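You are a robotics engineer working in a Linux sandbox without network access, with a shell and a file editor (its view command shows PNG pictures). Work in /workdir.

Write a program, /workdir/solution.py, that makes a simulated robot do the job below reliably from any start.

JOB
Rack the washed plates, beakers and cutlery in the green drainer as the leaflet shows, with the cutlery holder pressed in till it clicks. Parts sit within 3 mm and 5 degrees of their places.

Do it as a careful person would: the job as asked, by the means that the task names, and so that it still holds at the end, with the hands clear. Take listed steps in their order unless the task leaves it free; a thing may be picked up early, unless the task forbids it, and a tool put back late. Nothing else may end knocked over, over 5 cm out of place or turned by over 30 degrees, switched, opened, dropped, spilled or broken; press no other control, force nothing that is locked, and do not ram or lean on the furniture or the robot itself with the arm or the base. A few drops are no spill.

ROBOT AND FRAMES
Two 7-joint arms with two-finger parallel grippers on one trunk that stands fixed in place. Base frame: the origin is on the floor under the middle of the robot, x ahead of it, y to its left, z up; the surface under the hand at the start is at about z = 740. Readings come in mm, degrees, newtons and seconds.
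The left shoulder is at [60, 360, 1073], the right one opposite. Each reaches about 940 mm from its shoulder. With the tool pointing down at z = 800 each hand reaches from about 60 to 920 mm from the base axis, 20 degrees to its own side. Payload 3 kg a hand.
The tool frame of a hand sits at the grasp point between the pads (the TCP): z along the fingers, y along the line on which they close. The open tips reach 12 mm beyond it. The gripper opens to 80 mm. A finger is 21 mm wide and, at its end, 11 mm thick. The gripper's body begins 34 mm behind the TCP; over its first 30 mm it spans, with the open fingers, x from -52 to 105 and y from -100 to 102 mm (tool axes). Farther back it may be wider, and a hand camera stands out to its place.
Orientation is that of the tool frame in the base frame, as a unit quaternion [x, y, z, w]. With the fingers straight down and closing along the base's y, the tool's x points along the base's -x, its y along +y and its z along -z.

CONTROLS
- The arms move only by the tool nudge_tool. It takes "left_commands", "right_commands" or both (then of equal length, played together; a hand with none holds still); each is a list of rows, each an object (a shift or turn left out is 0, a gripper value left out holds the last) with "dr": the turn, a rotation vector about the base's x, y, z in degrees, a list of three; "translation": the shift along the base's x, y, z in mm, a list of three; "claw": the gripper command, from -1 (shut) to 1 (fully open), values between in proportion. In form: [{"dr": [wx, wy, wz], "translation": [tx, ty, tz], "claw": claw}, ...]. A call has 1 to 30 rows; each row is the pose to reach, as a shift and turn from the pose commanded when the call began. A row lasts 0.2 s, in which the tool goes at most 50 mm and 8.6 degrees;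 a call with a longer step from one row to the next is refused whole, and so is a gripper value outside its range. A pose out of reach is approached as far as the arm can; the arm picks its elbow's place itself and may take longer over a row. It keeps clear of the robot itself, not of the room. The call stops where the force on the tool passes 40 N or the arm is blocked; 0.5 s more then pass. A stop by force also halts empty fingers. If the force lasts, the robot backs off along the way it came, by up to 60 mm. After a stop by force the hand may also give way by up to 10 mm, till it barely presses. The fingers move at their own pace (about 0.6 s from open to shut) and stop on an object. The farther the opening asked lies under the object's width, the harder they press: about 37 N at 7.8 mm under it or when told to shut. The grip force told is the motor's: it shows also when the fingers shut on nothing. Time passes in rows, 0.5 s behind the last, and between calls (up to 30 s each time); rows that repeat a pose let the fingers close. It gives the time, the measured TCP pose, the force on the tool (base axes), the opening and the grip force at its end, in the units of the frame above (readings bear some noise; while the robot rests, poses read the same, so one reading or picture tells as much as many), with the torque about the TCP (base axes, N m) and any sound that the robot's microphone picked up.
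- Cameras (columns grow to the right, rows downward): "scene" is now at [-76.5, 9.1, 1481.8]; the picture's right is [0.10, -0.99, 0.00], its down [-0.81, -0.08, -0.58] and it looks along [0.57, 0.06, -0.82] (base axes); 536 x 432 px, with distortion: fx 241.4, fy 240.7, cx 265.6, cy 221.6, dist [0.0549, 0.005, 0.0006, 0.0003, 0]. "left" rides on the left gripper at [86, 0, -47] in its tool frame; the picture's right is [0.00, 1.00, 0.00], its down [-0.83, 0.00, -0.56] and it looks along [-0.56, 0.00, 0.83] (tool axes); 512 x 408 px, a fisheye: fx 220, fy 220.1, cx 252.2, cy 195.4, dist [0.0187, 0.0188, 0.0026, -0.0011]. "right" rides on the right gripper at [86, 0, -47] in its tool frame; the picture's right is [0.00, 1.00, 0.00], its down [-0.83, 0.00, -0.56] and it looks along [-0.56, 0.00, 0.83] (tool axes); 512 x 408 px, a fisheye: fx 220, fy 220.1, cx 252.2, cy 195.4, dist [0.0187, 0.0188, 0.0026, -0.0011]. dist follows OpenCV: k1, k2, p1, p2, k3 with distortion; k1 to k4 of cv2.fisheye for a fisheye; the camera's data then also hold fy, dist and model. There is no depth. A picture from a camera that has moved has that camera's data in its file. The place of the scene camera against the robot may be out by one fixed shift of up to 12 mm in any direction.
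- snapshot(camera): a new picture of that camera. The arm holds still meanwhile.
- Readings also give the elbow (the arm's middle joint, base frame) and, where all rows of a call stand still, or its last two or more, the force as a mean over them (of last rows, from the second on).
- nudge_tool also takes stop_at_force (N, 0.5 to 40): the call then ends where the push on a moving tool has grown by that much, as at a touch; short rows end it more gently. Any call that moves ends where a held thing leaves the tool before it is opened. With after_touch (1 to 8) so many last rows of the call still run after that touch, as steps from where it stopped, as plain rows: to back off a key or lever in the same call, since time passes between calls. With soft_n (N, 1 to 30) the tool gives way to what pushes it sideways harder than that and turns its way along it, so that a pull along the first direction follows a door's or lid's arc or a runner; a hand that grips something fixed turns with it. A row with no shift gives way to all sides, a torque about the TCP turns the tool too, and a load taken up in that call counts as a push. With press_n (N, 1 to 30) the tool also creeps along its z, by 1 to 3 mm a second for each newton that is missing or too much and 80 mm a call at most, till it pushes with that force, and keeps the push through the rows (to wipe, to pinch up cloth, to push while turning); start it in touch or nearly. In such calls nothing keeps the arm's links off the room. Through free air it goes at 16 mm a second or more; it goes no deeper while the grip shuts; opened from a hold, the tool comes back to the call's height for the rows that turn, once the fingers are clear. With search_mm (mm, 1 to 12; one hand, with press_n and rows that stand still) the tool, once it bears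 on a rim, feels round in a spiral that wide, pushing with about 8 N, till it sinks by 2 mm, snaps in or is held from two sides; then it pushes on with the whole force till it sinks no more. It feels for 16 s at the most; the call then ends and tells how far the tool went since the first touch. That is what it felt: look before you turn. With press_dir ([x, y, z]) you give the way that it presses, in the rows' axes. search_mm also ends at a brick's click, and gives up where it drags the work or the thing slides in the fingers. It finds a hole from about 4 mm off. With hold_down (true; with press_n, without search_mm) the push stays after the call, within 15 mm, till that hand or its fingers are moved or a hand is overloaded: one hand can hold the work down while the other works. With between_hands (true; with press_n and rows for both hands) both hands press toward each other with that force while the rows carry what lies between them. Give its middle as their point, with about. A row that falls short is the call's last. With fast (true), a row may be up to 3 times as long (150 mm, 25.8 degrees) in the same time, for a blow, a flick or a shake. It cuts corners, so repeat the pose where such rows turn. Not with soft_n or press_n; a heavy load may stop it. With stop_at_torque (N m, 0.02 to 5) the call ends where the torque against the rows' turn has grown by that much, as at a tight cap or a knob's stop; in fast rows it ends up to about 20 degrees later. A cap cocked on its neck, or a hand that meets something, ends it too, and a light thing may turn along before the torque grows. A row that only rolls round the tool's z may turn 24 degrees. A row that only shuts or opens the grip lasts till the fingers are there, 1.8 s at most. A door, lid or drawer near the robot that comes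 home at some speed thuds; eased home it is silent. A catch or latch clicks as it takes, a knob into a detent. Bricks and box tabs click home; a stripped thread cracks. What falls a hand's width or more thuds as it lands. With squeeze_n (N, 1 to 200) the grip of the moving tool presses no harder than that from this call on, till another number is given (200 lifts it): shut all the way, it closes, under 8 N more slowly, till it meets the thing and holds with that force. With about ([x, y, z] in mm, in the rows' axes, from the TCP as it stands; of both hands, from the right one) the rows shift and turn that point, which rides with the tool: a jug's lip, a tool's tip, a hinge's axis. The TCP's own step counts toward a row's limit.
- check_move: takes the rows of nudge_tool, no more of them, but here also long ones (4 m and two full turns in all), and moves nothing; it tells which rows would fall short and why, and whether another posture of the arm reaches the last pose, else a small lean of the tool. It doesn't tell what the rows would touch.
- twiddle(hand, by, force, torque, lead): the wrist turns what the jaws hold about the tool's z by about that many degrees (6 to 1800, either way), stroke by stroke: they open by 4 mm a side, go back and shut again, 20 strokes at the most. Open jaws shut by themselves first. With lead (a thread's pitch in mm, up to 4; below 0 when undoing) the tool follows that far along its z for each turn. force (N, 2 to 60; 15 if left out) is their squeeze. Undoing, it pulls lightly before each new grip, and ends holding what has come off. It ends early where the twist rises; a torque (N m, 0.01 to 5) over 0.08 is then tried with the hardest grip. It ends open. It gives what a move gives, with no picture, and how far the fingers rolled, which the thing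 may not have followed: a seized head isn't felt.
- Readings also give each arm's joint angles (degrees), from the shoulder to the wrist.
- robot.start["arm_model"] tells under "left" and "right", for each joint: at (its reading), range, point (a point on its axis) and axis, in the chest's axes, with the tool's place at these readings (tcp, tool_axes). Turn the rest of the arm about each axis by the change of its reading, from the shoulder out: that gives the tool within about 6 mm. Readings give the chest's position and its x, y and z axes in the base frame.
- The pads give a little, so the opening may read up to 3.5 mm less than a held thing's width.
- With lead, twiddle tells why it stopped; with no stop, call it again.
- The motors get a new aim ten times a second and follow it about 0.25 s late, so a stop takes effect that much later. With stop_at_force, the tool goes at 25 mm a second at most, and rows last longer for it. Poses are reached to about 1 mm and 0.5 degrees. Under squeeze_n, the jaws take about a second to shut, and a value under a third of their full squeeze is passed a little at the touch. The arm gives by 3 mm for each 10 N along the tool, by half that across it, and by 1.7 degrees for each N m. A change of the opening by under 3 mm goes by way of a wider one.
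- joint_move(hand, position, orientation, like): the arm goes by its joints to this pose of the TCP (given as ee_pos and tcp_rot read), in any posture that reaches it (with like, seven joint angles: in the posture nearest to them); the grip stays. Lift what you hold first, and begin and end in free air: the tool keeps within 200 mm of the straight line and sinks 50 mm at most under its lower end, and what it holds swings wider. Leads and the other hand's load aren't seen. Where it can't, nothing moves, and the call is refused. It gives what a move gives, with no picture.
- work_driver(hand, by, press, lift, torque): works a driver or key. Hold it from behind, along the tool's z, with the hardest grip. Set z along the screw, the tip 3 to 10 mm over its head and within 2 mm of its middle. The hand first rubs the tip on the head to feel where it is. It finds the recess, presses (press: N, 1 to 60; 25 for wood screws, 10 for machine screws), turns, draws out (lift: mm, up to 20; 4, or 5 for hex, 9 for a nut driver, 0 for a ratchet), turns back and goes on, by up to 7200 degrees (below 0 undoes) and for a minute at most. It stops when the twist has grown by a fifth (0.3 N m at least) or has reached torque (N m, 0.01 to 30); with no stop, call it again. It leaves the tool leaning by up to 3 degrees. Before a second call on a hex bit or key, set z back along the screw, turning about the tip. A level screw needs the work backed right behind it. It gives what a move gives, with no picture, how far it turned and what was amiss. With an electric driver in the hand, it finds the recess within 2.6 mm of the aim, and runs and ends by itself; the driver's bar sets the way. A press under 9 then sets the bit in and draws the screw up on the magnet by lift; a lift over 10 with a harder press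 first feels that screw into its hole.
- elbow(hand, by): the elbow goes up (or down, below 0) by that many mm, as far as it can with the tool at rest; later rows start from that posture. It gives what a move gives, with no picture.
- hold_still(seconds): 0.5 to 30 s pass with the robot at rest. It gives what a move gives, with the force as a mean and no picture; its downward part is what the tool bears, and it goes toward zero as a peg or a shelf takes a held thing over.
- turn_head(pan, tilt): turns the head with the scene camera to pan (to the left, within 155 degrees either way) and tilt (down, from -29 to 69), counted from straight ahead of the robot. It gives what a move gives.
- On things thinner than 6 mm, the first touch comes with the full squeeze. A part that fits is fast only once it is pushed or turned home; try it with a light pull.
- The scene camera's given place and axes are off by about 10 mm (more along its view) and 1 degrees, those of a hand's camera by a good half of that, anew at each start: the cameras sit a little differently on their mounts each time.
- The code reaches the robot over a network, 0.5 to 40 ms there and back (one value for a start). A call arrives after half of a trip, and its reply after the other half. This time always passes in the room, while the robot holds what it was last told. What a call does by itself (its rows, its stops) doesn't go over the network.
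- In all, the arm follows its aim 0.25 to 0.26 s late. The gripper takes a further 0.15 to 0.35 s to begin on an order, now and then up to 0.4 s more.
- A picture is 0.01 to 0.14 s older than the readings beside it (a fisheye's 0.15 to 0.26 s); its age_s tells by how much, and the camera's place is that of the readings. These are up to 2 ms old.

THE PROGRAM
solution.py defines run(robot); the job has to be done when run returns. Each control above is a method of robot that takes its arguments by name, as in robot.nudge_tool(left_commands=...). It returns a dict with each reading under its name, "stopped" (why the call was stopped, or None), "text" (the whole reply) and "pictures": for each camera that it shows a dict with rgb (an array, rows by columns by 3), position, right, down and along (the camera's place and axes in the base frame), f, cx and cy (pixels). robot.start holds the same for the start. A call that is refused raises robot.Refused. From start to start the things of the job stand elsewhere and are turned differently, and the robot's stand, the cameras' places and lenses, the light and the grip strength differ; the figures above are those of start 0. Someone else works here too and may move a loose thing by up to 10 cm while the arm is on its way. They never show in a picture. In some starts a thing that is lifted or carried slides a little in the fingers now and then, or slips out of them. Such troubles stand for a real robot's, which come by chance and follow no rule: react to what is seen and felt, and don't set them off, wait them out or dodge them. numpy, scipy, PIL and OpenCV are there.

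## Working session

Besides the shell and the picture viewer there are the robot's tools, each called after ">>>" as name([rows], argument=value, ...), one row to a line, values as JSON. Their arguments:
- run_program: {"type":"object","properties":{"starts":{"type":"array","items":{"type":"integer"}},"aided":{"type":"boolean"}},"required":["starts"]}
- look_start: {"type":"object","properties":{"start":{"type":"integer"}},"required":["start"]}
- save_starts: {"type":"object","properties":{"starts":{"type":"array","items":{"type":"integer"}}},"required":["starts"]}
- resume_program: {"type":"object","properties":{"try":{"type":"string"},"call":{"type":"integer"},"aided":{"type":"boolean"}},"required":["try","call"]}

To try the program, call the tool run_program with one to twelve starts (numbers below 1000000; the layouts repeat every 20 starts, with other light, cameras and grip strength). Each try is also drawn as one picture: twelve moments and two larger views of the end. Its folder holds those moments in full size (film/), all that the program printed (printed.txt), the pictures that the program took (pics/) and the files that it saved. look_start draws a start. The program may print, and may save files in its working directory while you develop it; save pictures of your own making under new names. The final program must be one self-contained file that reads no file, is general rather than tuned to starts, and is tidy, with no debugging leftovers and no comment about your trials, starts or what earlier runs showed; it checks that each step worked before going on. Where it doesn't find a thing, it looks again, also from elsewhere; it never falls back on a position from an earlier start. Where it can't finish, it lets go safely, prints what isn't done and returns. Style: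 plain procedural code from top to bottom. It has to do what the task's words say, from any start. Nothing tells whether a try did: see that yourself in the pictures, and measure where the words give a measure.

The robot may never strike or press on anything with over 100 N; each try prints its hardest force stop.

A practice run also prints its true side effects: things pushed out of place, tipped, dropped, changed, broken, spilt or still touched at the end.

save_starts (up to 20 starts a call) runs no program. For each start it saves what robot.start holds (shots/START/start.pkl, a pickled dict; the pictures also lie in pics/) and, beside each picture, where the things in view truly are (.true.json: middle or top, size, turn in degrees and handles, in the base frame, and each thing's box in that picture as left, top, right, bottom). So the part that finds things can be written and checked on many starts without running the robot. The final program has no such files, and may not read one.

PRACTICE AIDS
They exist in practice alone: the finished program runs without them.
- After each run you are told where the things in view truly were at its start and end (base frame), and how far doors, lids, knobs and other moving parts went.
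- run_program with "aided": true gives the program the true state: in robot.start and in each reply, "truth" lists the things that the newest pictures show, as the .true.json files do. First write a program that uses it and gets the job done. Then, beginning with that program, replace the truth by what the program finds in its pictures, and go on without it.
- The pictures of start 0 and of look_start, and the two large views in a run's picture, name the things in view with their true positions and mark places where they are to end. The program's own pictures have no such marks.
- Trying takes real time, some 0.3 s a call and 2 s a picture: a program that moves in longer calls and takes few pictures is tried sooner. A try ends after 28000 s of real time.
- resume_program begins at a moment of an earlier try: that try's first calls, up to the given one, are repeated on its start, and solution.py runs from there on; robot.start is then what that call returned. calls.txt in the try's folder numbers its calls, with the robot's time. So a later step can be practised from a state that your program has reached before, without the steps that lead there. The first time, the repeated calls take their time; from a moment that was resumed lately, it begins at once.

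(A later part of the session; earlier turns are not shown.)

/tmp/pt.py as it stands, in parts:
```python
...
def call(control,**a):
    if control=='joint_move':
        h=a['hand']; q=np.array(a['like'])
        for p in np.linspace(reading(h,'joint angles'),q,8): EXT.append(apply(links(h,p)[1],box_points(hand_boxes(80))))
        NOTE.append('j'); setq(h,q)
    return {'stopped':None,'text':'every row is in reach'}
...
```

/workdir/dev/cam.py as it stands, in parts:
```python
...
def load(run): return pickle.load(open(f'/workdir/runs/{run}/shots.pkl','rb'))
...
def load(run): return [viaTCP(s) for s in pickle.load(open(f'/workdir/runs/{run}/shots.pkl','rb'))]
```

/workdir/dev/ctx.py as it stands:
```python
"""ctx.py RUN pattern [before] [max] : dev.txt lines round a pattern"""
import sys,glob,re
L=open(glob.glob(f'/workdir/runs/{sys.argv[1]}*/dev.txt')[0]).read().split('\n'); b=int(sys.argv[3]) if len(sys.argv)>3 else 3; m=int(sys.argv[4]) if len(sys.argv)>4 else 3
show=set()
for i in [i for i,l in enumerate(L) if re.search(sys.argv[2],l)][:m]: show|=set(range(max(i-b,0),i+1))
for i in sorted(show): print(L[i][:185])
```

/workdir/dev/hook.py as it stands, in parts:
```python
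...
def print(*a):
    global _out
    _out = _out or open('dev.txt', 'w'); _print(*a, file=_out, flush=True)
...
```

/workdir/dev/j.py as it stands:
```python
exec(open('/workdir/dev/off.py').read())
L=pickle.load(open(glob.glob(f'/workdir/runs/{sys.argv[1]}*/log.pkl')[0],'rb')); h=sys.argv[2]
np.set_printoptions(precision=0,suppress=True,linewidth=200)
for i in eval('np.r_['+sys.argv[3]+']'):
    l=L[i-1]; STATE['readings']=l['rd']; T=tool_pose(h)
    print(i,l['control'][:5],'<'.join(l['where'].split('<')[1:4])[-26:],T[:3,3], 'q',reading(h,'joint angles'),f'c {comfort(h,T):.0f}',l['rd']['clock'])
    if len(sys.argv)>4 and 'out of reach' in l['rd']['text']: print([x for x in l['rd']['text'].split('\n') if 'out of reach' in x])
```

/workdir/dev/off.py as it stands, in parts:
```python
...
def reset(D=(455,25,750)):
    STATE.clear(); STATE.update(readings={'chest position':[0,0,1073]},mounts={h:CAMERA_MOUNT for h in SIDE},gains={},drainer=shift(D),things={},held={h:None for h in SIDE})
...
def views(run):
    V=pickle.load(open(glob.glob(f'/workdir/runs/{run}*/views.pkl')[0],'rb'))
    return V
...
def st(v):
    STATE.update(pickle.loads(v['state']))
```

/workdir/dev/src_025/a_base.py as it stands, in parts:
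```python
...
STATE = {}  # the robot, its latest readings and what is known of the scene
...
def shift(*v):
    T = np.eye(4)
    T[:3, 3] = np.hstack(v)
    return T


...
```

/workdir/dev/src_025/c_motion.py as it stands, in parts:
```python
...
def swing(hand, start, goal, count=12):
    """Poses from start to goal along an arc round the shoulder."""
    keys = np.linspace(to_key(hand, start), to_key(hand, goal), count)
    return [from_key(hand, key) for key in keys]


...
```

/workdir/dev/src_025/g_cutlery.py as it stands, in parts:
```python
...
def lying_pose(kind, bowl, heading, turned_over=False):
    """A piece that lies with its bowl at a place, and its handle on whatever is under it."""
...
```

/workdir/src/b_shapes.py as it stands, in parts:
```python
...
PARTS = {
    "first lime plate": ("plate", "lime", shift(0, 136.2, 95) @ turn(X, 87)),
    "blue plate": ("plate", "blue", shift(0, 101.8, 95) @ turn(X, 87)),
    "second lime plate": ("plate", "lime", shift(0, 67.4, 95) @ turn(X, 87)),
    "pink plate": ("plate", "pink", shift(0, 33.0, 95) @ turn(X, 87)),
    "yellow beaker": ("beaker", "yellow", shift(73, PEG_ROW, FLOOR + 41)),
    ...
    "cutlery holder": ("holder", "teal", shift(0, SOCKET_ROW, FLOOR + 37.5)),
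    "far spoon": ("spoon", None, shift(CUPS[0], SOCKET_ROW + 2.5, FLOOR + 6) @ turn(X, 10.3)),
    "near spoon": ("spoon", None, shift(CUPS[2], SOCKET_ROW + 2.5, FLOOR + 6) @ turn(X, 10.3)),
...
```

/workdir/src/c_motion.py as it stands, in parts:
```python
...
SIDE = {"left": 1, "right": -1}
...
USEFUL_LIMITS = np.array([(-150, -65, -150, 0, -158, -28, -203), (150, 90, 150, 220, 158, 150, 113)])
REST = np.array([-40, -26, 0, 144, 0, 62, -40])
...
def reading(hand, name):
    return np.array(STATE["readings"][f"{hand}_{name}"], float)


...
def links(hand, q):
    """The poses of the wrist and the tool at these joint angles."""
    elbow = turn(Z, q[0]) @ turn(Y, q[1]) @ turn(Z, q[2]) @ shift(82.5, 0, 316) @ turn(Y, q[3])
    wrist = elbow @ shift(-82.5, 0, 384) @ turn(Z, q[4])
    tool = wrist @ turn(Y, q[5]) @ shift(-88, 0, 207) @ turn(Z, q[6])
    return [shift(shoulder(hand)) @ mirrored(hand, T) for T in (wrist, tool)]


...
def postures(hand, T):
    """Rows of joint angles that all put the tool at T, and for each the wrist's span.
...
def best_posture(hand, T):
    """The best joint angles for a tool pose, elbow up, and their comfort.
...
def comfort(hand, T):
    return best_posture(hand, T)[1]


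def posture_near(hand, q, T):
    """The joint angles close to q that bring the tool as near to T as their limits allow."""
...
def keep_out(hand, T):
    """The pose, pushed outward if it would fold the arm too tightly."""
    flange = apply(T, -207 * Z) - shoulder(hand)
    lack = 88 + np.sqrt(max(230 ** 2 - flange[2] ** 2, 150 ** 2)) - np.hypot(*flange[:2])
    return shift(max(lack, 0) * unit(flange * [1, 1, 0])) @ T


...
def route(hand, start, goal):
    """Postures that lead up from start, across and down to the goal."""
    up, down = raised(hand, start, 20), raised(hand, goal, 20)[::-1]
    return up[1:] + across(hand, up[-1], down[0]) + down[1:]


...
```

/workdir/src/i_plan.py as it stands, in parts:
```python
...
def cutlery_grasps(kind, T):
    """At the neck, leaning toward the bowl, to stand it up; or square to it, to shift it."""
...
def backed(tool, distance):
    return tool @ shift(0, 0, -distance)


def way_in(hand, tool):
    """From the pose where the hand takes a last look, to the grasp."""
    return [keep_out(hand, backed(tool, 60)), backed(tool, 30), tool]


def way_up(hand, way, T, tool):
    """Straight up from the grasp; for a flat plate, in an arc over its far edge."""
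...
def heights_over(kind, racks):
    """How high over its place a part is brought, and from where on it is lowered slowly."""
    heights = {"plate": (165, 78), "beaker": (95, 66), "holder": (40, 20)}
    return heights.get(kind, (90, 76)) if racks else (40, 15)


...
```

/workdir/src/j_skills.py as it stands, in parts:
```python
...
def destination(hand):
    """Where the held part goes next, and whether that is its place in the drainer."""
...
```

View /workdir/dev/v/s.png

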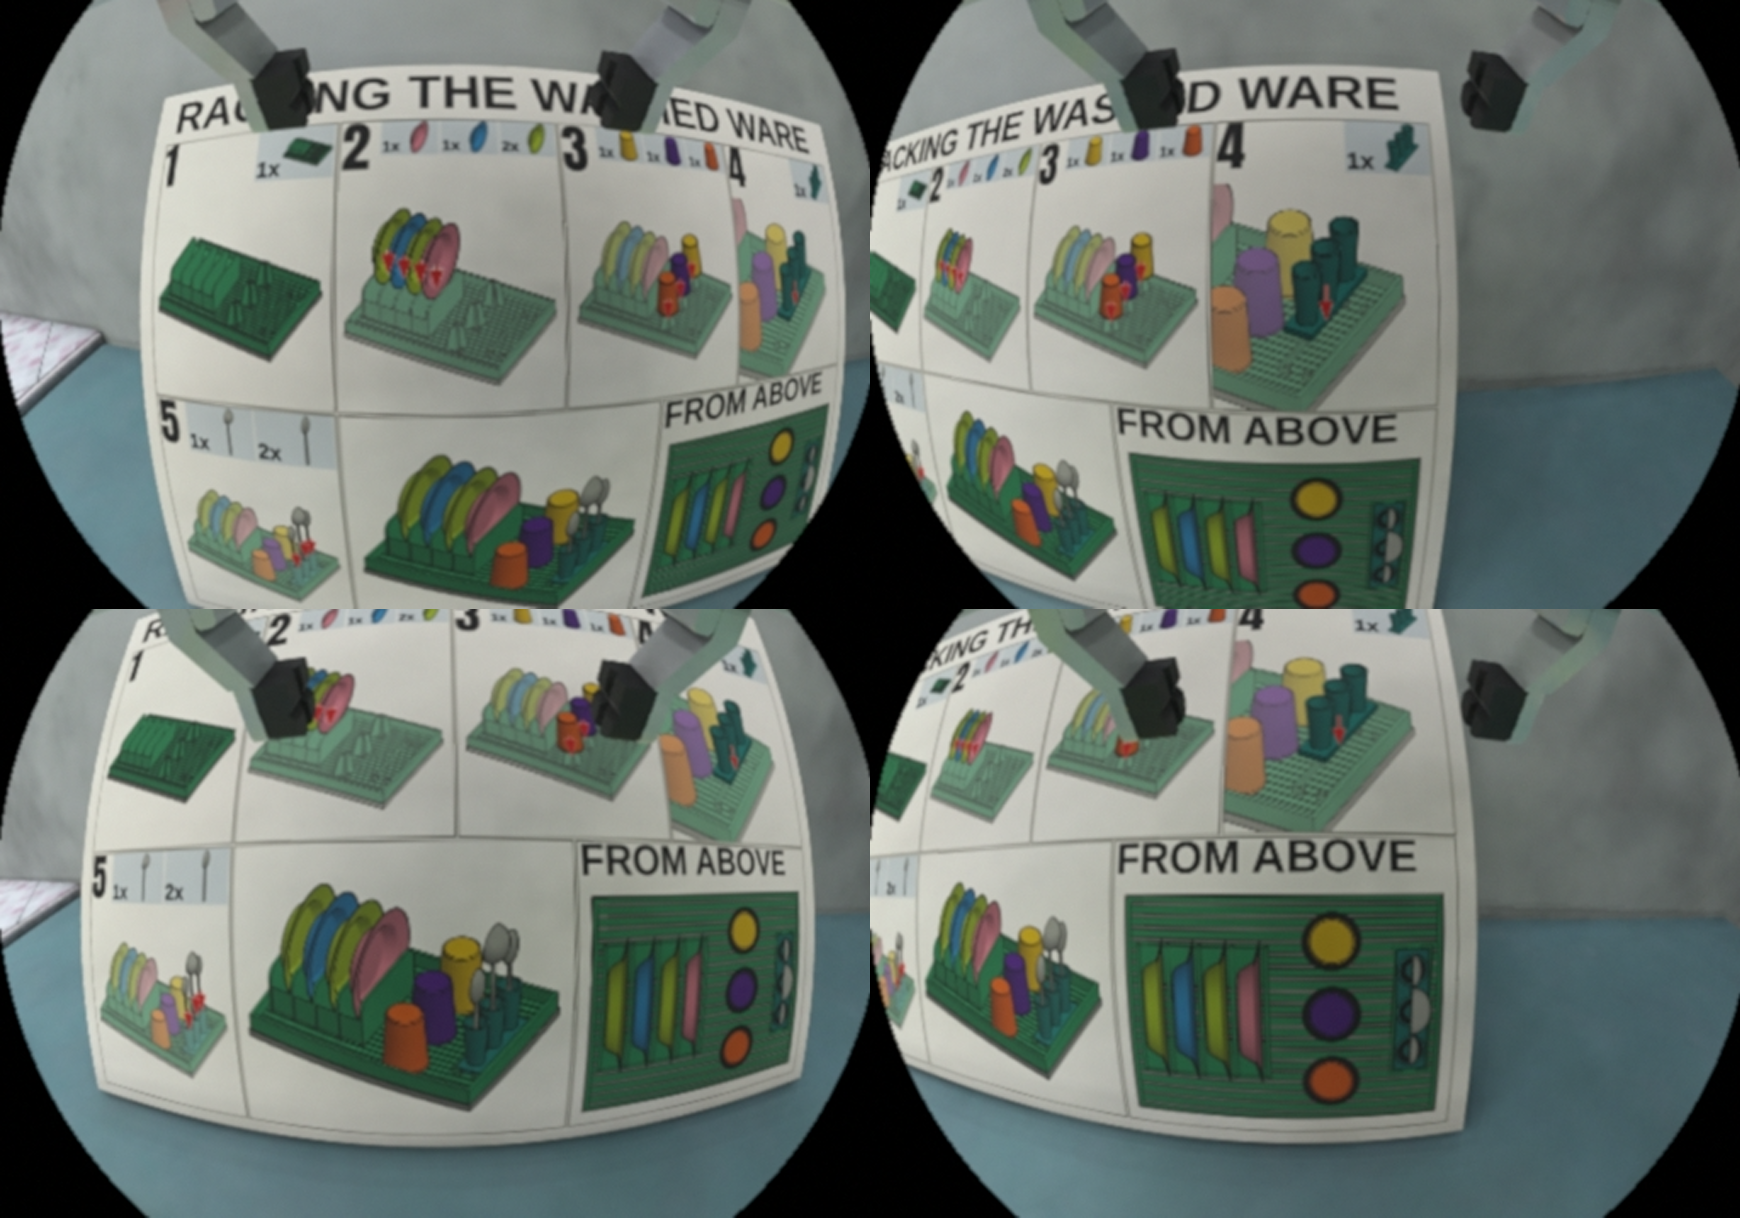

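```bash
cd /workdir && python dev/j.py 030_start150 right 341:363; python dev/ctx.py 030_start153 refused 2 6; python dev/ctx.py 030_start159 "refused" 2 3;  python dev/ctx.py 030_start140 "refused" 2 4
```

```text
341 joint park<travel<look [ 368. -617. 1079.] q [-39. -26.  -1. 144.  -0.  62. -39.] c 117 484.7
342 joint park<travel<look [ 368. -617. 1079.] q [-39. -26.  -1. 144.  -0.  62. -39.] c 117 486.5
343 joint travel<look<find [ 448. -395.  976.] q [ -6. -11.   1. 144.  -0.  62. -20.] c 146 488.2
344 joint travel<look<find [ 366. -187.  881.] q [ 24.   3.   6. 144.  -0.  62.   0.] c 149 490.0
345 nudge follow<travel<look [ 366. -187.  880.] q [ 24.   3.   6. 144.  -0.  62.   0.] c 149 491.0
346 snaps snap<look<find [ 366. -187.  880.] q [ 24.   3.   6. 144.  -0.  62.   0.] c 149 491.0
347 nudge set_opening<approach<take [ 366. -187.  880.] q [ 24.   3.   6. 145.  -0.  61.   0.] c 150 496.1
348 joint travel<approach<take [ 531. -218.  927.] q [ 16.   0.  -2. 148. -49.  15.   4.] c 131 500.4
349 joint travel<approach<take [ 498. -200.  903.] q [-21.   8.  25. 146. -94.  -8.  26.] c 51 502.2
350 joint travel<approach<take [ 378. -246.  880.] q [ -32.   16.   26.  143. -138.  -32.   45.] c 40 504.0
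351 joint travel<approach<take [ 366. -247.  820.] q [ -14.   23.    3.  149. -115.  -29.   16.] c 56 505.5
352 nudge follow<travel<approach [ 367. -248.  821.] q [ -13.   23.    3.  148. -116.  -30.   17.] c 57 506.5
353 check approach<take<rack [ 367. -248.  821.] q [ -13.   23.    3.  148. -116.  -30.   17.] c 57 506.5
354 snaps snap<approach<take [ 367. -248.  821.] q [ -13.   23.    3.  148. -116.  -30.   17.] c 57 506.5
355 nudge follow<take<rack [ 332. -235.  794.] q [-20.  25.   8. 158. -99. -24.  -4.] c 18 510.6
356 nudge follow<settle<take [ 333. -236.  794.] q [-21.  26.   9. 158. -96. -24.  -7.] c 51 511.6
357 nudge follow<take<rack [ 333. -221.  767.] q [-19.  31.  10. 162. -75. -24. -28.] c 76 513.7
358 nudge set_opening<take<rack [ 333. -221.  767.] q [-19.  31.  10. 162. -75. -24. -28.] c 76 516.0
359 nudge follow<take<rack [ 368. -216.  838.] q [ -10.   20.    6.  148. -116.  -30.   24.] c 58 518.1
360 joint travel<bring_over<put [ 374. -214.  885.] q [ -28.   15.   28.  144. -136.  -31.   49.] c 40 520.0
361 nudge follow<recover<attempt [ 374. -214.  938.] q [ -68.   19.   76.  139. -163.  -33.   83.] c 34 521.5
362 nudge follow<recover<attempt [ 374. -213.  940.] q [ -68.   19.   76.  139. -163.  -33.   83.] c 35 522.3
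== pink plate call 145 t 202
   grasp left at [400.6 606.4 763.3] tilt 1/139 q [-47.  23.   3. 142.  24.  21. -48.] cost 0 comfort 146 0.3s
pink plate: joint_move was refused: it found no way there; nothing moved
pink plate: joint_move was refused: it found no way there; nothing moved
pink plate: joint_move was refused: it found no way there; nothing moved
== pink plate call 179 t 250
   grasp left at [394.7 638.  762.9] tilt 12/94 q [ -42.   31.    3.  124.    8.   42. -117.] cost 0 comfort 146 0.3s
pink plate: joint_move was refused: it found no way there; nothing moved
pink plate: joint_move was refused: it found no way there; nothing moved
pink plate: joint_move was refused: it found no way there; nothing moved
== ladle call 602 t 982
   grasp right at [ 270.1 -273.7  771.8] tilt 90/-90 q [-60.  31.  20. 169. -93. -11. -39.] cost 0 comfort 24 0.1s
ladle: joint_move was refused: it found no way there; nothing moved
   >> 633 nudge_tool right hand out of reach, approached as far as the arm can: row 1 (row 1: joint 5, 6 at its end (1 is at the sh
right hand: the right hand fell short of its pose
right hand: joint_move was refused: it found no way there; nothing moved
   >> 634 nudge_tool right hand out of reach, approached as far as the arm can: row 1 (row 1: joint 5, 6 at its end (1 is at the sh
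right hand: joint_move was refused: it found no way there; nothing moved
== ladle call 484 t 698
   grasp left at [ 269.6 -273.9  771.7] tilt 90/-90 q [  76.   63.   -3.   61.   -3.   75. -195.] cost 16 comfort 23 0.2s
ladle: joint_move was refused: it found no way there; nothing moved
== ladle call 496 t 719
   grasp right at [ 269.8 -274.   771.7] tilt 90/-91 q [-45.  28.   9. 170. -87. -18. -42.] cost 0 comfort 19 0.3s
ladle: joint_move was refused: it found no way there; nothing moved
== ladle call 530 t 782
   grasp left at [ 268.9 -274.   771.7] tilt 90/-91 q [  75.   63.   -2.   61.   -4.   75. -195.] cost 16 comfort 24 0.1s
ladle: joint_move was refused: it found no way there; nothing moved
== ladle call 589 t 866
   grasp left at [ 268.8 -273.9  771.6] tilt 90/-91 q [  76.   63.   -2.   61.   -3.   75. -195.] cost 16 comfort 24 0.2s
ladle: joint_move was refused: it found no way there; nothing moved
```

```bash
cd /workdir && python dev/j.py 030_start153 left 160:180; python dev/j.py 030_start153 right 170; grep -n "" runs/030_start153/dev.txt | sed -n '8,40p' | cut -c1-170; grep -n -i "refus" runs/030_start153/calls.txt | head -5 | cut -c1-400; sed -n '165,175p' runs/030_start153/calls.txt | cut -c1-300
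```

```text
160 nudge follow<take<rack [381. 665. 770.] q [-33.  23.  -9. 141.  34.  24. -54.] c 149 219.1
161 nudge follow<take<rack [381. 663. 764.] q [-33.  24.  -9. 141.  34.  23. -54.] c 145 221.0
162 nudge follow<take<rack [381. 663. 765.] q [-33.  24.  -9. 141.  34.  24. -54.] c 145 222.0
163 nudge set_opening<take<rack [382. 664. 767.] q [-33.  24.  -9. 141.  34.  25. -55.] c 148 223.1
164 nudge follow<swing_up<take [384. 656. 799.] q [-30.  18. -12. 143.  30.  27. -50.] c 150 224.8
165 nudge follow<swing_up<take [400. 602. 914.] q [-24.  -5. -14. 150.  12.  39. -28.] c 132 228.1
166 joint travel<bring_over<put [401. 602. 984.] q [-24. -14. -14. 147.   7.  50. -23.] c 148 229.6
167 joint travel<bring_over<put [ 510.  454. 1058.] q [-36. -11.  24. 131.   1.  66.  -3.] c 146 231.4
168 joint travel<bring_over<put [ 535.  247. 1117.] q [-42.  -8.  58. 115.  -6.  82.  19.] c 150 233.1
169 nudge follow<recover<attempt [ 535.  247. 1116.] q [-42.  -8.  58. 115.  -6.  82.  19.] c 150 234.0
170 nudge follow<recover<attempt [ 535.  247. 1116.] q [-42.  -8.  58. 115.  -6.  82.  19.] c 150 235.2
171 nudge follow<recover<attempt [ 535.  247. 1116.] q [-42.  -8.  58. 115.  -6.  82.  19.] c 150 236.3
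172 joint travel<put_back<attempt [404. 600. 982.] q [-85. -18.  47. 146.  28.  55. -39.] c 150 239.4
173 joint travel<put_back<attempt [403. 600. 915.] q [-90.  -7.  53. 149.  23.  42. -36.] c 134 240.4
174 nudge follow<travel<put_back [403. 601. 916.] q [-90.  -7.  53. 149.  23.  42. -36.] c 134 242.1
175 check t_back<attempt<empty_hands [403. 601. 916.] q [-90.  -7.  53. 149.  23.  42. -36.] c 134 242.1
176 nudge follow<put_back<attempt [394. 624. 866.] q [-95.   7.  54. 149.   7.  32. -29.] c 140 245.9
177 nudge et_opening<let_go<put_back [394. 624. 866.] q [-95.   7.  54. 149.   7.  31. -28.] c 139 247.2
178 nudge et_opening<let_go<put_back [394. 623. 866.] q [-95.   7.  54. 149.   7.  32. -28.] c 139 248.3
179 nudge follow<draw_back<let_go [393. 627. 931.] q [-94.  -8.  53. 146.  23.  45. -39.] c 146 250.4
170 nudge follow<recover<attempt [ 368. -617. 1078.] q [-38. -26.  -1. 144.  -1.  62. -40.] c 117 235.2
8:== second lime plate call 105 t 148
9:   grasp left at [414.7 345.2 763.6] tilt 1/81 q [ 44.  18. -16. 165.  43.  -6. -51.] cost 15 comfort 45 0.4s
10:   hand: shift [-0.9  0.5  2. ] turn 0.5 w 4.4 err [ 0.   0.3 -1.7] tilt 87.7/87
11:   -- not shown in place: second lime plate 20
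12:== pink plate call 145 t 202
13:   grasp left at [400.6 606.4 763.3] tilt 1/139 q [-47.  23.   3. 142.  24.  21. -48.] cost 0 comfort 146 0.3s
14:pink plate: joint_move was refused: it found no way there; nothing moved
15:pink plate: joint_move was refused: it found no way there; nothing moved
16:pink plate: joint_move was refused: it found no way there; nothing moved
17:== pink plate call 179 t 250
18:   grasp left at [394.7 638.  762.9] tilt 12/94 q [ -42.   31.    3.  124.    8.   42. -117.] cost 0 comfort 146 0.3s
19:pink plate: joint_move was refused: it found no way there; nothing moved
20:pink plate: joint_move was refused: it found no way there; nothing moved
21:pink plate: joint_move was refused: it found no way there; nothing moved
22:== pink plate call 213 t 302
23:   grasp left at [413.  652.9 760.3] tilt 8/85 q [-50.  21.   6. 147.  43.  16.   0.] cost 0 comfort 132 0.3s
24:pink plate: joint_move was refused: it found no way there; nothing moved
25:pink plate: joint_move was refused: it found no way there; nothing moved
26:pink plate: joint_move was refused: it found no way there; nothing moved
27:== pink plate call 246 t 349
28:   grasp left at [366.2 674.6 754.1] tilt 0/-81 q [-54.  28.   2. 133.  11.  27. -60.] cost 0 comfort 147 0.3s
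29:pink plate: the hand met something
30:== pink plate call 261 t 367
31:   grasp left at [367.  674.2 753.8] tilt 1/29 q [-59.  22.  12. 150.  48.   5. -15.] cost 0 comfort 99 0.3s
32:pink plate: joint_move was refused: it found no way there; nothing moved
33:pink plate: joint_move was refused: it found no way there; nothing moved
34:pink plate: joint_move was refused: it found no way there; nothing moved
35:== pink plate call 295 t 417
36:   grasp left at [356.8 679.7 754.4] tilt 1/25 q [-59.  24.   4. 143.  26.  17. -33.] cost 0 comfort 136 0.5s
37:pink plate: joint_move was refused: it found no way there; nothing moved
38:pink plate: joint_move was refused: it found no way there; nothing moved
39:pink plate: joint_move was refused: it found no way there; nothing moved
40:== pink plate call 328 t 462
165 228.1 s nudge_tool
166 229.6 s joint_move
167 231.4 s joint_move
168 233.1 s joint_move
169 234.0 s nudge_tool
170 235.2 s nudge_tool
171 236.3 s nudge_tool
172 239.4 s joint_move
173 240.4 s joint_move
174 242.1 s nudge_tool
175 242.1 s check_move
```

```bash
cd /workdir && cat > dev/rf.py <<'E'
exec(open('/workdir/dev/off.py').read())
np.set_printoptions(precision=0,suppress=True,linewidth=200)
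run,call_no,hand=sys.argv[1],int(sys.argv[2]),sys.argv[3]
L=pickle.load(open(glob.glob(f'/workdir/runs/{run}*/log.pkl')[0],'rb'))
V=views(run); v=[v for v in V if v['call']<=call_no][-1]; st(v)
l=L[call_no-1]; STATE['readings']=l['rd']; STATE['held']=l['held']; hold=l['held'][hand]; STATE['things'].pop(hold['name'],None)
place,racks=destination(hand); kind=PARTS[hold['name']][0]
tool=place@inv(hold['pose']); above=keep_out(hand,shift(0,0,heights_over(kind,racks)[0])@tool)
way=[above,tool,backed(tool,30)]
for T in way: print(T[:3,3],best_posture(hand,T))
hardest=np.argmin([comfort(hand,T) for T in way]); q=best_posture(hand,way[hardest])[0]
for T in way[hardest::-1]: q=posture_near(hand,q,T); print('near',q)
for p in route(hand,reading(hand,'joint angles'),q): print(p,links(hand,p)[1][:3,3],links(hand,p)[0][:3,3])
E
python dev/rf.py 030_start153 165 left; python dev/rf.py 030_start150 359 right
```

```text
[ 505.  103. 1074.] (array([-53.,   2.,  88., 117., -17.,  75.,  42.]), np.float64(144.79727012498256))
[505. 103. 909.] (array([ 29.,  13.,   5., 126., -20.,  53.,  48.]), np.float64(146.47554101780497))
[505.  94. 937.] (array([ 43.,  11.,  -8., 125., -16.,  56.,  45.]), np.float64(145.25197461879048))
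near [-53.   2.  88. 117. -17.  75.  42.]
[-25. -14. -13. 147.   7.  50. -24.] [400. 602. 983.] [ 327.  576. 1194.]
[-36. -11.  24. 131.   1.  66.  -3.] [ 511.  454. 1058.] [ 452.  427. 1273.]
[-47.  -9.  62. 115.  -5.  82.  18.] [ 535.  247. 1117.] [ 484.  212. 1333.]
[-58.   6.  95. 115. -20.  78.  44.] [ 505.  103. 1088.] [ 442.   98. 1304.]
[-53.   2.  88. 117. -17.  75.  42.] [ 505.  103. 1074.] [ 440.   95. 1289.]
[450. -65. 959.] (array([ 54.,  21.,  -4., 110., -29.,  92., -30.]), np.float64(145.22813781750932))
[450. -65. 869.] (array([ 47.,  30.,   2., 110., -32.,  84., -24.]), np.float64(146.98567326080058))
[450. -41. 887.] (array([ 55.,  31.,  -5., 106., -28.,  87., -27.]), np.float64(142.0039721189801))
near [ 55.  31.  -5. 106. -28.  87. -27.]
near [ 54.  30.  -6. 110. -29.  83. -26.]
near [ 55.  21.  -6. 110. -29.  91. -30.]
[ -27.   15.   27.  144. -135.  -31.   48.] [ 374. -214.  884.] [ 438. -364. 1039.]
[ -5.   9.  19. 135. -96.   6.  16.] [ 575. -159.  944.] [ 473. -261. 1116.]
[ 18.   3.  10. 125. -57.  42. -17.] [ 613. -134. 1049.] [ 458. -148. 1212.]
[ 55.  21.  -6. 110. -29.  93. -31.] [450. -65. 969.] [ 404.   50. 1157.]
[ 55.  21.  -6. 110. -29.  91. -30.] [450. -65. 959.] [ 404.   50. 1147.]
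```

```bash
cd /workdir && cat build.sh && cat > dev/t_jm2.py <<'E'


np.set_printoptions(precision=0, suppress=True, linewidth=170)
def jm(hand, q, like=True, tag=''):
    q = np.array(q, float); T = links(hand, q)[1]; t0 = STATE['readings']['clock']
    try:
        r = call("joint_move", hand=hand, position=T[:3, 3].tolist(), orientation=Rotation.from_matrix(T[:3, :3]).as_quat().tolist(), **({'like': q.tolist()} if like else {}))
        print(tag, hand, q, '->', reading(hand, 'joint angles'), r['stopped'], round(r['clock'] - t0, 1)); return True
    except RuntimeError as e:
        print(tag, hand, q, 'REFUSED', T[:3, 3], str(e)[24:]); return False
def run(robot):
    STATE.update(robot=robot, readings=dict(robot.start), drainer=shift(450, 0, 750), things={}, held=dict.fromkeys(SIDE))
    jm('right', REST)
    jm('left', [-36,-11,24,131,1,66,-3]); jm('left', [-47,-9,62,115,-5,82,18])
    a = np.array([-58,6,95,115,-20,78,44])
    if not jm('left', a):
        jm('left', [-53,2,88,117,-17,75,42], tag='next')
        jm('left', [-47,-9,62,115,-5,82,18]); jm('left', a, False, 'nolike')
        jm('left', [-47,-9,62,115,-5,82,18]); jm('left', [35,5,0,115,-20,78,44], tag='q3=0')
    jm('left', REST)
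    for q in ([16,0,-2,148,-49,15,4], [-21,8,25,146,-94,-8,26], [-27,15,27,144,-135,-31,48]): jm('right', q)
    b = np.array([-5,9,19,135,-96,6,16]); s = np.array([-27,15,27,144,-135,-31,48])
    if not jm('right', b):
        jm('right', (s + b) / 2, tag='half') or jm('right', [-21,8,25,146,-94,-8,26], tag='back') or jm('right', b, False, 'nolike')
    jm('right', REST)
    for rest in (REST, [-70,-26,0,144,0,62,-70], [-90,-40,0,144,0,48,-90]):
        jm('right', rest, tag='REST')
        jm('left', [20,20,0,100,0,80,-100])
        jm('left', [55,35,0,80,0,80,-150])
        jm('left', [76,50,-3,64,-3,80,-195], tag='far')
        jm('left', [55,35,0,80,0,80,-150])
E
./build.sh dev/t_jm2.py
```

```text
#!/bin/bash
cd /workdir; cat src/*.py "$@" > solution.py
```

>>> run_program(starts=[0])

```text
start 0: the program ran to its end; ended at 41 s after 25 calls; force stops 0; side effects: none; picture: runs/031_start0/film.png
truly, at the start (base frame, mm): small plate middle [315.0, 295.0, 763.0], turned -90.0 degrees; small plate middle [561.0, 502.0, 763.0], turned 109.0 degrees; small plate middle [495.0, 295.0, 763.0], turned -90.0 degrees; small plate middle [322.0, 549.0, 763.0], turned -2.0 degrees; beaker middle [358.0, -415.0, 787.0], turned 136.0 degrees; beaker middle [615.0, -359.0, 781.0], turned 126.0 degrees; beaker middle [581.0, -156.0, 791.0], turned 21.0 degrees; rice spoon middle [390.0, -255.0, 755.0], turned 27.0 degrees; rice spoon middle [333.0, -255.0, 755.0], turned 27.0 degrees; small ladle middle [270.0, -273.0, 761.0], turned 101.0 degrees; cutlery holder middle [465.0, -240.0, 788.0], turned -179.0 degrees; drainer leaflet middle [761.0, 165.0, 873.0], turned -86.0 degrees; dish drainer middle [405.0, 25.0, 794.0], turned -90.0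 degrees; long draining board middle [405.0, 90.0, 754.0], turned -90.0 degrees
truly, at the end (base frame, mm): small plate middle [315.0, 295.0, 763.0], turned -90.0 degrees; small plate middle [561.0, 502.0, 763.0], turned 109.0 degrees; small plate middle [495.0, 295.0, 763.0], turned -90.0 degrees; small plate middle [322.0, 549.0, 763.0], turned -2.0 degrees; beaker middle [358.0, -415.0, 787.0], turned 136.0 degrees; beaker middle [615.0, -359.0, 781.0], turned 126.0 degrees; beaker middle [581.0, -156.0, 791.0], turned 21.0 degrees; rice spoon middle [390.0, -255.0, 755.0], turned 27.0 degrees; rice spoon middle [333.0, -255.0, 755.0], turned 27.0 degrees; small ladle middle [270.0, -273.0, 761.0], turned 101.0 degrees; cutlery holder middle [465.0, -240.0, 788.0], turned -179.0 degrees; dish drainer middle [405.0, 25.0, 794.0], turned -90.0 degrees; long draining board middle [405.0, 90.0, 754.0], turned -90.0 degrees
  62. -40.] -> [-39. -26.  -1. 144.  -0.  62. -40.] None 2.1
 left [-36. -11.  24. 131.   1.  66.  -3.] -> [-35. -11.  23. 131.   1.  66.  -3.] None 2.3
 left [-47.  -9.  62. 115.  -5.  82.  18.] -> [-44.  -8.  60. 115.  -6.  82.  19.] None 1.8
 left [-58.   6.  95. 115. -20.  78.  44.] -> [-57.   7.  94. 115. -21.  78.  45.] None 1.8
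 left [-40. -26.   0. 144.   0.  62. -40.] -> [-40. -26.  -0. 144.  -0.  62. -40.] None 3.4
 right [ 16.   0.  -2. 148. -49.  15.   4.] -> [  5.  -0.  10. 148. -49.  15.   4.] None 2.4
 right [-21.   8.  25. 146. -94.  -8.  26.] -> [-17.   7.  21. 147. -91.  -8.  24.] None 1.8
 right [ -27.   15.   27.  144. -135.  -31.   48.] -> [ -28.   15.   28.  144. -135.  -31.   48.] None 1.8
 right [ -5.   9.  19. 135. -96.   6.  16.] -> [ -5.   9.  19. 135. -96.   6.  16.] None 1.6
 right [-40. -26.   0. 144.   0.  62. -40.] -> [-40. -26.  -0. 144.  -0.  62. -40.] None 3.0
REST right [-40. -26.   0. 144.   0.  62. -40.] -> [-39. -26.  -0. 144.  -0.  62. -40.] None 0.7
 left [  20.   20.    0.  100.    0.   80. -100.] -> [ 17.  20.   3. 100.  -1.  80. -99.] None 3.2
 left [  55.   35.    0.   80.    0.   80. -150.] -> [  53.   35.    3.   80.   -2.   80. -149.] None 1.9
far left [  76.   50.   -3.   64.   -3.   80. -195.] REFUSED [ 272. -323.  912.] it found no way there; nothing moved
 left [  55.   35.    0.   80.    0.   80. -150.] -> [  53.   35.    3.   80.   -2.   80. -149.] None 1.5
REST right [-70. -26.   0. 144.   0.  62. -70.] -> [-71. -26.   1. 144.   0.  62. -70.] None 1.6
 left [  20.   20.    0.  100.    0.   80. -100.] -> [  20.   20.    0.  100.   -0.   80. -100.] None 1.9
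 left [  55.   35.    0.   80.    0.   80. -150.] -> [  53.   35.    2.   80.   -2.   80. -149.] None 1.9
far left [  76.   50.   -3.   64.   -3.   80. -195.] REFUSED [ 272. -323.  912.] it found no way there; nothing moved
 left [  55.   35.    0.   80.    0.   80. -150.] -> [  53.   35.    2.   80.   -2.   80. -149.] None 0.8
REST right [-90. -40.   0. 144.   0.  48. -90.] -> [-87. -40.  -3. 144.  -3.  48. -88.] None 1.2
 left [  20.   20.    0.  100.    0.   80. -100.] -> [  20.   20.   -1.  100.    0.   80. -100.] None 2.0
 left [  55.   35.    0.   80.    0.   80. -150.] -> [  52.   35.    4.   80.   -2.   80. -149.] None 1.9
far left [  76.   50.   -3.   64.   -3.   80. -195.] REFUSED [ 272. -323.  912.] it found no way there; nothing moved
 left [  55.   35.    0.   80.    0.   80. -150.] -> [  52.   35.    4.   80.   -2.   80. -149.] None 0.8
```

```bash
cd /workdir && python - <<'E'
s=open('dev/t_jm2.py').read(); s=s[:s.index('def run(robot)')]
s+='''def run(robot):
    STATE.update(robot=robot, readings=dict(robot.start), drainer=shift(450, 0, 750), things={}, held=dict.fromkeys(SIDE))
    print(reading('left', 'joint angles'), reading('left', 'grip_width'), reading('right', 'joint angles'), reading('right', 'grip_width'), STATE['readings']['chest position'])
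    if reading('left', 'grip_width') < 10:
        s = reading('left', 'joint angles')
        for tag, q, like in (('same', [-58,6,95,115,-20,78,44], True), ('nolike', [-58,6,95,115,-20,78,44], False), ('next', [-53,2,88,117,-17,75,42], True), ('q3=0', [35,5,0,115,-20,78,44], True), ('half', [-52,-1,78,115,-12,80,31], True), ('q7', [-58,6,95,115,-20,78,10], True), ('q5', [-58,6,95,115,0,78,44], True)):
            if jm('left', q, like, tag): jm('left', s, tag='  back')
    else:
        s = reading('right', 'joint angles'); b = np.array([-5,9,19,135,-96,6,16])
        for tag, q, like in (('same', b, True), ('stay', s, True), ('nolike', b, False), ('quarter', s * .75 + b * .25, True), ('half', (s + b) / 2, True), ('high', b - [0, 12, 0, 0, 0, 0, 0], True), ('rest', REST, True)):
            if jm('right', q, like, tag): jm('right', s, tag='  back')
'''
open('dev/t_jm3.py','w').write(s)
E
./build.sh dev/t_jm3.py
```

```text
(no output)
```

>>> resume_program(try="030_start153", call=168)

```text
start 153: the program ran to its end; ended at 250 s after 12 calls; force stops 0; side effects: drain plate3 is still touched; picture: runs/032_start153/film.png
truly, at the start (base frame, mm): small plate middle [415.0, 345.0, 763.0], turned -90.0 degrees; small plate middle [641.0, 571.0, 763.0], turned -109.0 degrees; small plate middle [595.0, 345.0, 763.0], turned -90.0 degrees; small plate middle [401.0, 607.0, 763.0], turned 150.0 degrees; beaker middle [675.0, -220.0, 791.0], turned -142.0 degrees; beaker middle [572.0, -240.0, 791.0], turned 1.0 degrees; beaker middle [675.0, -68.0, 791.0], turned -113.0 degrees; rice spoon middle [490.0, -205.0, 755.0], turned 27.0 degrees; rice spoon middle [433.0, -205.0, 755.0], turned 27.0 degrees; small ladle middle [370.0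, -223.0, 761.0], turned 101.0 degrees; cutlery holder middle [454.0, -417.0, 757.0], turned 69.0 degrees; drainer leaflet middle [843.0, 152.0, 873.0], turned -85.0 degrees; dish drainer middle [505.0, 75.0, 794.0], turned -90.0 degrees; long draining board middle [505.0, 140.0, 754.0], turned -90.0 degrees
truly, at the end (base frame, mm): small plate middle [505.0, 142.0, 844.0], turned 175.0 degrees; small plate middle [505.0, 177.0, 846.0], turned -131.0 degrees; small plate middle [505.0, 211.0, 844.0], turned -6.0 degrees; small plate middle [526.0, 248.0, 1054.0], turned 177.0 degrees; beaker middle [675.0, -220.0, 791.0], turned -142.0 degrees; beaker middle [572.0, -240.0, 791.0], turned 1.0 degrees; beaker middle [675.0, -68.0, 791.0], turned -113.0 degrees; rice spoon middle [490.0, -205.0, 755.0], turned 27.0 degrees; rice spoon middle [433.0, -205.0, 755.0], turned 27.0 degrees; small ladle middle [370.0, -223.0, 761.0], turned 101.0 degrees; cutlery holder middle [454.0, -417.0, 757.0], turned 69.0 degrees; dish drainer middle [505.0, 75.0, 794.0], turned -90.0 degrees; long draining board middle [505.0, 140.0, 754.0], turned -90.0 degrees; drainer leaflet middle [843.0, 152.0, 873.0], turned -85.0 degrees
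[-42.  -8.  58. 115.  -6.  82.  19.] 4.5 [-38. -26.  -2. 144.  -1.  62. -39.] 80.2 [0.0, 0.0, 1072.8]
same left [-58.   6.  95. 115. -20.  78.  44.] REFUSED [ 506.  105. 1088.] it found no way there; nothing moved
nolike left [-58.   6.  95. 115. -20.  78.  44.] -> [-27.  -1.  61. 116. -14.  76.  39.] None 1.5
  back left [-42.  -8.  58. 115.  -6.  82.  19.] -> [-40.  -7.  56. 115.  -7.  82.  19.] None 1.5
next left [-53.   2.  88. 117. -17.  75.  42.] -> [-38.   0.  73. 117. -15.  75.  41.] None 1.5
  back left [-42.  -8.  58. 115.  -6.  82.  19.] -> [-44.  -8.  59. 115.  -6.  82.  19.] None 1.2
q3=0 left [ 35.   5.   0. 115. -20.  78.  44.] -> [ 34.   5.   1. 115. -20.  78.  44.] None 2.9
  back left [-42.  -8.  58. 115.  -6.  82.  19.] -> [-40.  -7.  56. 115.  -7.  82.  19.] None 2.8
half left [-52.  -1.  78. 115. -12.  80.  31.] -> [-40.  -0.  66. 115. -12.  80.  31.] None 1.2
  back left [-42.  -8.  58. 115.  -6.  82.  19.] -> [-43.  -8.  58. 115.  -6.  82.  19.] None 1.0
q7 left [-58.   6.  95. 115. -20.  78.  10.] REFUSED [ 506.  105. 1088.] it found no way there; nothing moved
q5 left [-58.   6.  95. 115.   0.  78.  44.] -> [-58.   7.  96. 115.  -1.  78.  45.] None 1.8
  back left [-42.  -8.  58. 115.  -6.  82.  19.] -> [-42.  -8.  58. 115.  -6.  82.  19.] None 1.7
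```

>>> resume_program(try="030_start150", call=360)

```text
start 150: the program ran to its end; ended at 531 s after 11 calls; force stops 0; side effects: drain spoon1 is still touched; picture: runs/033_start150/film.png
truly, at the start (base frame, mm): small plate middle [272.0, 347.0, 763.0], turned 16.0 degrees; small plate middle [567.0, 541.0, 763.0], turned 166.0 degrees; small plate middle [495.0, 345.0, 763.0], turned -90.0 degrees; small plate middle [338.0, 545.0, 763.0], turned -166.0 degrees; beaker middle [399.0, -373.0, 786.0], turned -53.0 degrees; beaker middle [561.0, -369.0, 787.0], turned 169.0 degrees; beaker middle [629.0, -155.0, 781.0], turned -64.0 degrees; rice spoon middle [390.0, -205.0, 755.0], turned 27.0 degrees; rice spoon middle [333.0, -205.0, 755.0], turned 27.0 degrees; small ladle middle [270.0, -223.0, 761.0], turned 101.0 degrees; cutlery holder middle [517.0, -174.0, 788.0], turned -16.0 degrees; drainer leaflet middle [705.0, 133.0, 873.0], turned -88.0 degrees; long draining board middle [405.0, 140.0, 754.0], turned -90.0 degrees; dish drainer middle [405.0, 75.0, 794.0], turned -90.0 degrees
truly, at the end (base frame, mm): small plate middle [405.0, 143.0, 845.0], turned 174.0 degrees; small plate middle [405.0, 177.0, 844.0], turned 179.0 degrees; small plate middle [405.0, 211.0, 844.0], turned -6.0 degrees; small plate middle [405.0, 109.0, 844.0], turned -179.0 degrees; beaker middle [333.0, 25.0, 811.0], turned -42.0 degrees; beaker middle [409.0, 25.0, 811.0], turned 177.0 degrees; beaker middle [483.0, 25.0, 811.0], turned -37.0 degrees; rice spoon middle [390.0, -205.0, 755.0], turned 27.0 degrees; rice spoon middle [374.0, -197.0, 873.0], turned 27.0 degrees; small ladle middle [270.0, -223.0, 761.0], turned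 100.0 degrees; cutlery holder middle [405.0, -57.0, 809.0], turned -90.0 degrees; dish drainer middle [405.0, 75.0, 794.0], turned -90.0 degrees; long draining board middle [405.0, 140.0, 754.0], turned -90.0 degrees
[-39. -26.  -1. 144.  -0.  62. -40.] 20.5 [ -29.   15.   29.  144. -135.  -31.   48.] 5.9 [0.2, 0.2, 1073.1]
same right [ -5.   9.  19. 135. -96.   6.  16.] REFUSED [ 572. -160.  940.] it found no way there; nothing moved
stay right [ -29.   15.   29.  144. -135.  -31.   48.] -> [ -29.   15.   28.  144. -135.  -31.   48.] None 0.9
  back right [ -29.   15.   29.  144. -135.  -31.   48.] -> [ -29.   15.   28.  144. -135.  -31.   48.] None 0.7
nolike right [ -5.   9.  19. 135. -96.   6.  16.] -> [ 26.   9. -13. 135. -94.   2.  17.] None 2.4
  back right [ -29.   15.   29.  144. -135.  -31.   48.] -> [ -30.   15.   30.  144. -137.  -31.   50.] None 2.5
quarter right [ -23.   14.   26.  142. -125.  -22.   40.] -> [ -26.   14.   30.  141. -127.  -21.   42.] None 1.1
  back right [ -29.   15.   29.  144. -135.  -31.   48.] -> [ -30.   15.   29.  144. -135.  -30.   48.] None 1.8
half right [ -17.   12.   24.  140. -116.  -12.   32.] -> [ -19.   12.   26.  139. -117.  -12.   33.] None 1.3
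  back right [ -29.   15.   29.  144. -135.  -31.   48.] -> [ -28.   15.   27.  144. -134.  -31.   47.] None 1.3
high right [ -5.  -3.  19. 135. -96.   6.  16.] REFUSED [ 589. -161. 1046.] it found no way there; nothing moved
rest right [-40. -26.   0. 144.   0.  62. -40.] REFUSED [ 367. -618. 1079.] it found no way there; nothing moved
```

```bash
cd /workdir
cat > /tmp/br.py <<'E'
exec(open('/workdir/dev/off.py').read())
np.set_printoptions(precision=0,suppress=True,linewidth=200)
for D,name,kind,p in (((405,75),'far spoon','spoon',(333,-205)),((405,25),'far spoon','spoon',(333,-255)),((405,75),'ladle','ladle',(270,-223)),((405,25),'ladle','ladle',(270,-273)),((455,25),'ladle','ladle',(320,-273))):
    reset(D+(750,)); T=lying_pose(kind,np.r_[p,755],-90,True)
    for way in list(cutlery_grasps(kind,T))[:8:6]:
        tool=T@way['tool']; print(name,p,'cost',way['cost'])
        for P in (way_in('right',tool)[0],tool,way_up('right',way,T,tool)[-1]):
            q,span=postures('right',P); swing=np.degrees(np.arcsin(np.sin(np.radians(q[:,1:3])).prod(1)))
            room=np.min([3*np.minimum(q-USEFUL_LIMITS[0],USEFUL_LIMITS[1]-q).min(1),3*(50-np.abs(swing)),712-span,span-216],axis=0)
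            out=[]
            for m in (q[:,4]>0,q[:,4]<=0):
                if m.any(): i=np.where(m)[0][room[m].argmax()]; out.append(f'{q[i]} {room[i]:.0f} sw {swing[i]:.0f}')
            print('   ',P[:3,3],*out)
E
python /tmp/br.py; grep -A4 -E "== (ladle|near spoon)" runs/030_start148/dev.txt | cut -c1-150 | head -40
```

```text
far spoon (333, -205) cost 0
    [ 357. -207.  815.] [  95.   16.  -74.  162.   96.   49. -156.] 64 sw -15 [-75.  45.  57. 166. -58.   3. -54.] 40 sw 37
    [ 333. -173.  767.] [  15.   16.   11.  158.  108.   32. -171.] 87 sw 3 [ -52.   53.   42.  146. -136.   -4.   27.] 53 sw 32
    [ 359. -167.  837.] [ 116.   25.  -87.  162.  100.   56. -147.] 66 sw -25 [-69.  42.  62. 166. -54.  -0. -48.] 41 sw 36
far spoon (333, -205) cost 16
    [ 360. -197.  819.] [ 107.   17.  -78.  161.   94.   41. -147.] 68 sw -16 [-69.  38.  60. 164. -64.   4. -39.] 51 sw 32
    [ 333. -173.  767.] [   7.   17.   24.  156.  109.   20. -168.] 96 sw 7 [ -43.   44.   41.  148. -133.   -3.   33.] 69 sw 27
    [ 357. -165.  837.] [ -57.   10.   88.  162.   81.   16. -138.] 66 sw 10 [-67.  36.  65. 164. -63.   4. -33.] 51 sw 33
far spoon (333, -255) cost 0
    [ 357. -262.  815.] [  62.    5.  -53.  164.   83.   41. -159.] 56 sw -4 [-91.  47.  63. 168. -47.  12. -72.] 29 sw 40
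    [ 333. -223.  767.] [ -45.   28.   57.  160.   95.   14. -177.] 78 sw 23 [-62.  49.  37. 159. -92.  -5. -30.] 69 sw 27
    [ 366. -222.  837.] [  96.   -4.  -80.  163.   80.   33. -150.] 58 sw 4 [-86.  45.  68. 168. -43.   9. -66.] 27 sw 41
far spoon (333, -255) cost 16
    [ 366. -252.  819.] [  80.    4.  -64.  163.   81.   32. -150.] 58 sw -4 [-85.  40.  65. 167. -55.  11. -57.] 38 sw 36
    [ 333. -223.  767.] [ -31.   22.   51.  159.  101.   11. -174.] 82 sw 17 [ -56.   43.   38.  156. -107.   -2.   -6.] 75 sw 25
    [ 369. -218.  837.] [ -62.  -10.   85.  163.   84.   37. -144.] 61 sw -10 [-82.  39.  71. 167. -53.  10. -51.] 38 sw 37
ladle (270, -223) cost 0
    [ 349. -237.  811.] [  92.   31.  -78.  164.   98.   70. -162.] 55 sw -30 [-87.  51.  58. 169. -46.   8. -75.] 26 sw 41
    [ 270. -191.  767.] [ -30.   21.   48.  166.  113.   29. -189.] 42 sw 15 [ -70.   62.   38.  158. -133.    3.    3.] 50 sw 33
    [ 359. -180.  837.] [ 108.   22.  -86.  162.   99.   60. -153.] 63 sw -22 [ -55.   44.   50.  143. -146.  -17.   45.] 32 sw 32
ladle (270, -223) cost 16
    [ 360. -219.  816.] [ -55.   12.   72.  163.   81.   23. -153.] 61 sw 11 [-78.  44.  59. 166. -58.   6. -54.] 40 sw 37
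    [ 270. -191.  767.] [ -19.   17.   45.  165.  120.   23. -186.] 49 sw 12 [ -62.   53.   43.  157. -141.    4.   24.] 50 sw 33
    [ 360. -170.  837.] [  96.    2.  -69.  161.   90.   32. -147.] 69 sw -2 [-69.  40.  63. 166. -55.   1. -45.] 43 sw 35
ladle (270, -273) cost 0
    [ 337. -303.  811.] [  72.   16.  -74.  165.   82.   59. -168.] 49 sw -15 [-106.   50.   63.  170.  -39.   20.  -90.] 19 sw 43
    [ 270. -241.  767.] [ -65.   37.   65.  167.   97.   10. -192.] 33 sw 33 [ -71.   52.   29.  162. -110.   -7.  -27.] 64 sw 22
    [ 360. -251.  837.] [  84.   -2.  -78.  164.   77.   42. -156.] 51 sw 2 [-96.  48.  71. 171. -27.  13. -87.] 16 sw 44
ladle (270, -273) cost 16
    [ 357. -290.  816.] [  82.    9.  -77.  164.   80.   45. -159.] 53 sw -9 [-98.  45.  66. 169. -46.  16. -75.] 28 sw 41
    [ 270. -241.  767.] [ -45.   22.   58.  167.  109.   17. -189.] 34 sw 18 [ -68.   48.   36.  159. -132.   -2.    6.] 72 sw 26
    [ 368. -241.  837.] [ -61.   -5.   75.  163.   80.   39. -150.] 56 sw -5 [-90.  44.  71. 168. -45.  12. -66.] 27 sw 41
ladle (320, -273) cost 0
    [ 341. -288.  811.] [  27.    5.  -28.  165.   79.   46. -165.] 48 sw -2 [-102.   51.   62.  170.  -40.   17.  -87.] 20 sw 43
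    [ 320. -241.  767.] [ -13.   16.   21.  163.   95.   37. -177.] 59 sw 5 [-79.  55.  40. 165. -73.   3. -60.] 50 sw 32
    [ 361. -245.  837.] [  86.   -1.  -80.  164.   79.   42. -156.] 53 sw 1 [-94.  48.  70. 170. -30.  12. -84.] 16 sw 45
ladle (320, -273) cost 16
    [ 358. -281.  816.] [  87.   14.  -80.  164.   84.   48. -159.] 55 sw -13 [-96.  46.  65. 168. -48.  15. -72.] 28 sw 41
    [ 320. -241.  767.] [ -42.   23.   54.  162.   96.   17. -177.] 63 sw 18 [-65.  46.  36. 161. -94.  -4. -30.] 72 sw 25
    [ 368. -241.  837.] [ -61.   -5.   75.  163.   80.   39. -150.] 56 sw -5 [-90.  44.  71. 168. -45.  12. -66.] 27 sw 41
== near spoon call 525 t 703
   grasp right at [ 389.7 -154.8  760.1] tilt 90/-89 q [   5.   20.   23.  150.   93.   18. -156.] cost 0 comfort 128 0.3s
   bowl 0.55 [-0.   0.2] tilt 10.3/10
   bowl 0.57 [-0.1  2.1] tilt 10.3/13
near spoon: it has slid in the fingers
== near spoon call 565 t 764
   grasp right at [ 389.1 -150.1  760. ] tilt 90/-89 q [  -4.   22.   33.  150.   91.   14. -156.] cost 0 comfort 115 0.1s
   >> 582 nudge_tool row 8 (right hand): the force on the tool passed its limit at 40 N 
near spoon: stopped in row 8 (right hand): the force on the tool passed its limit at 40 N (the readings are from after the stop); the commanded pose i
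== near spoon call 584 t 792
   grasp right at [ 388.4 -149.9  760. ] tilt 90/-89 q [   0.   21.   28.  150.   92.   15. -156.] cost 0 comfort 120 0.1s
   bowl 0.63 [0.4 0.1] tilt 10.7/11
   bowl 0.65 [0.5 0.2] tilt 10.3/10
== ladle call 622 t 850
   grasp right at [ 269.9 -172.2  771.1] tilt 90/-89 q [  24.   10.   10.  167.  117.   25. -174.] cost 0 comfort 39 0.1s
ladle: it is no longer where it was
== ladle call 637 t 874
   grasp left at [ 270.2 -172.   771.1] tilt 90/-90 q [  71.   49.    2.   87.  -10.   71. -192.] cost 0 comfort 33 0.2s
ladle: joint_move was refused: it found no way there; nothing moved
== ladle call 647 t 893
   grasp right at [ 269.8 -172.5  771.1] tilt 90/-89 q [  24.   10.   10.  167.  117.   25. -174.] cost 0 comfort 38 0.2s
ladle: the hand met something
== ladle call 663 t 928
   grasp right at [ 270.2 -173.9  771.1] tilt 90/-89 q [  23.   10.   10.  167.  116.   25. -174.] cost 0 comfort 38 0.1s
   bowl 0.58 [-0.   0.1] tilt 10.2/11
   bowl 0.55 [-0.1  0.3] tilt 10.6/11
   -- not shown in place: orange beaker 104
```

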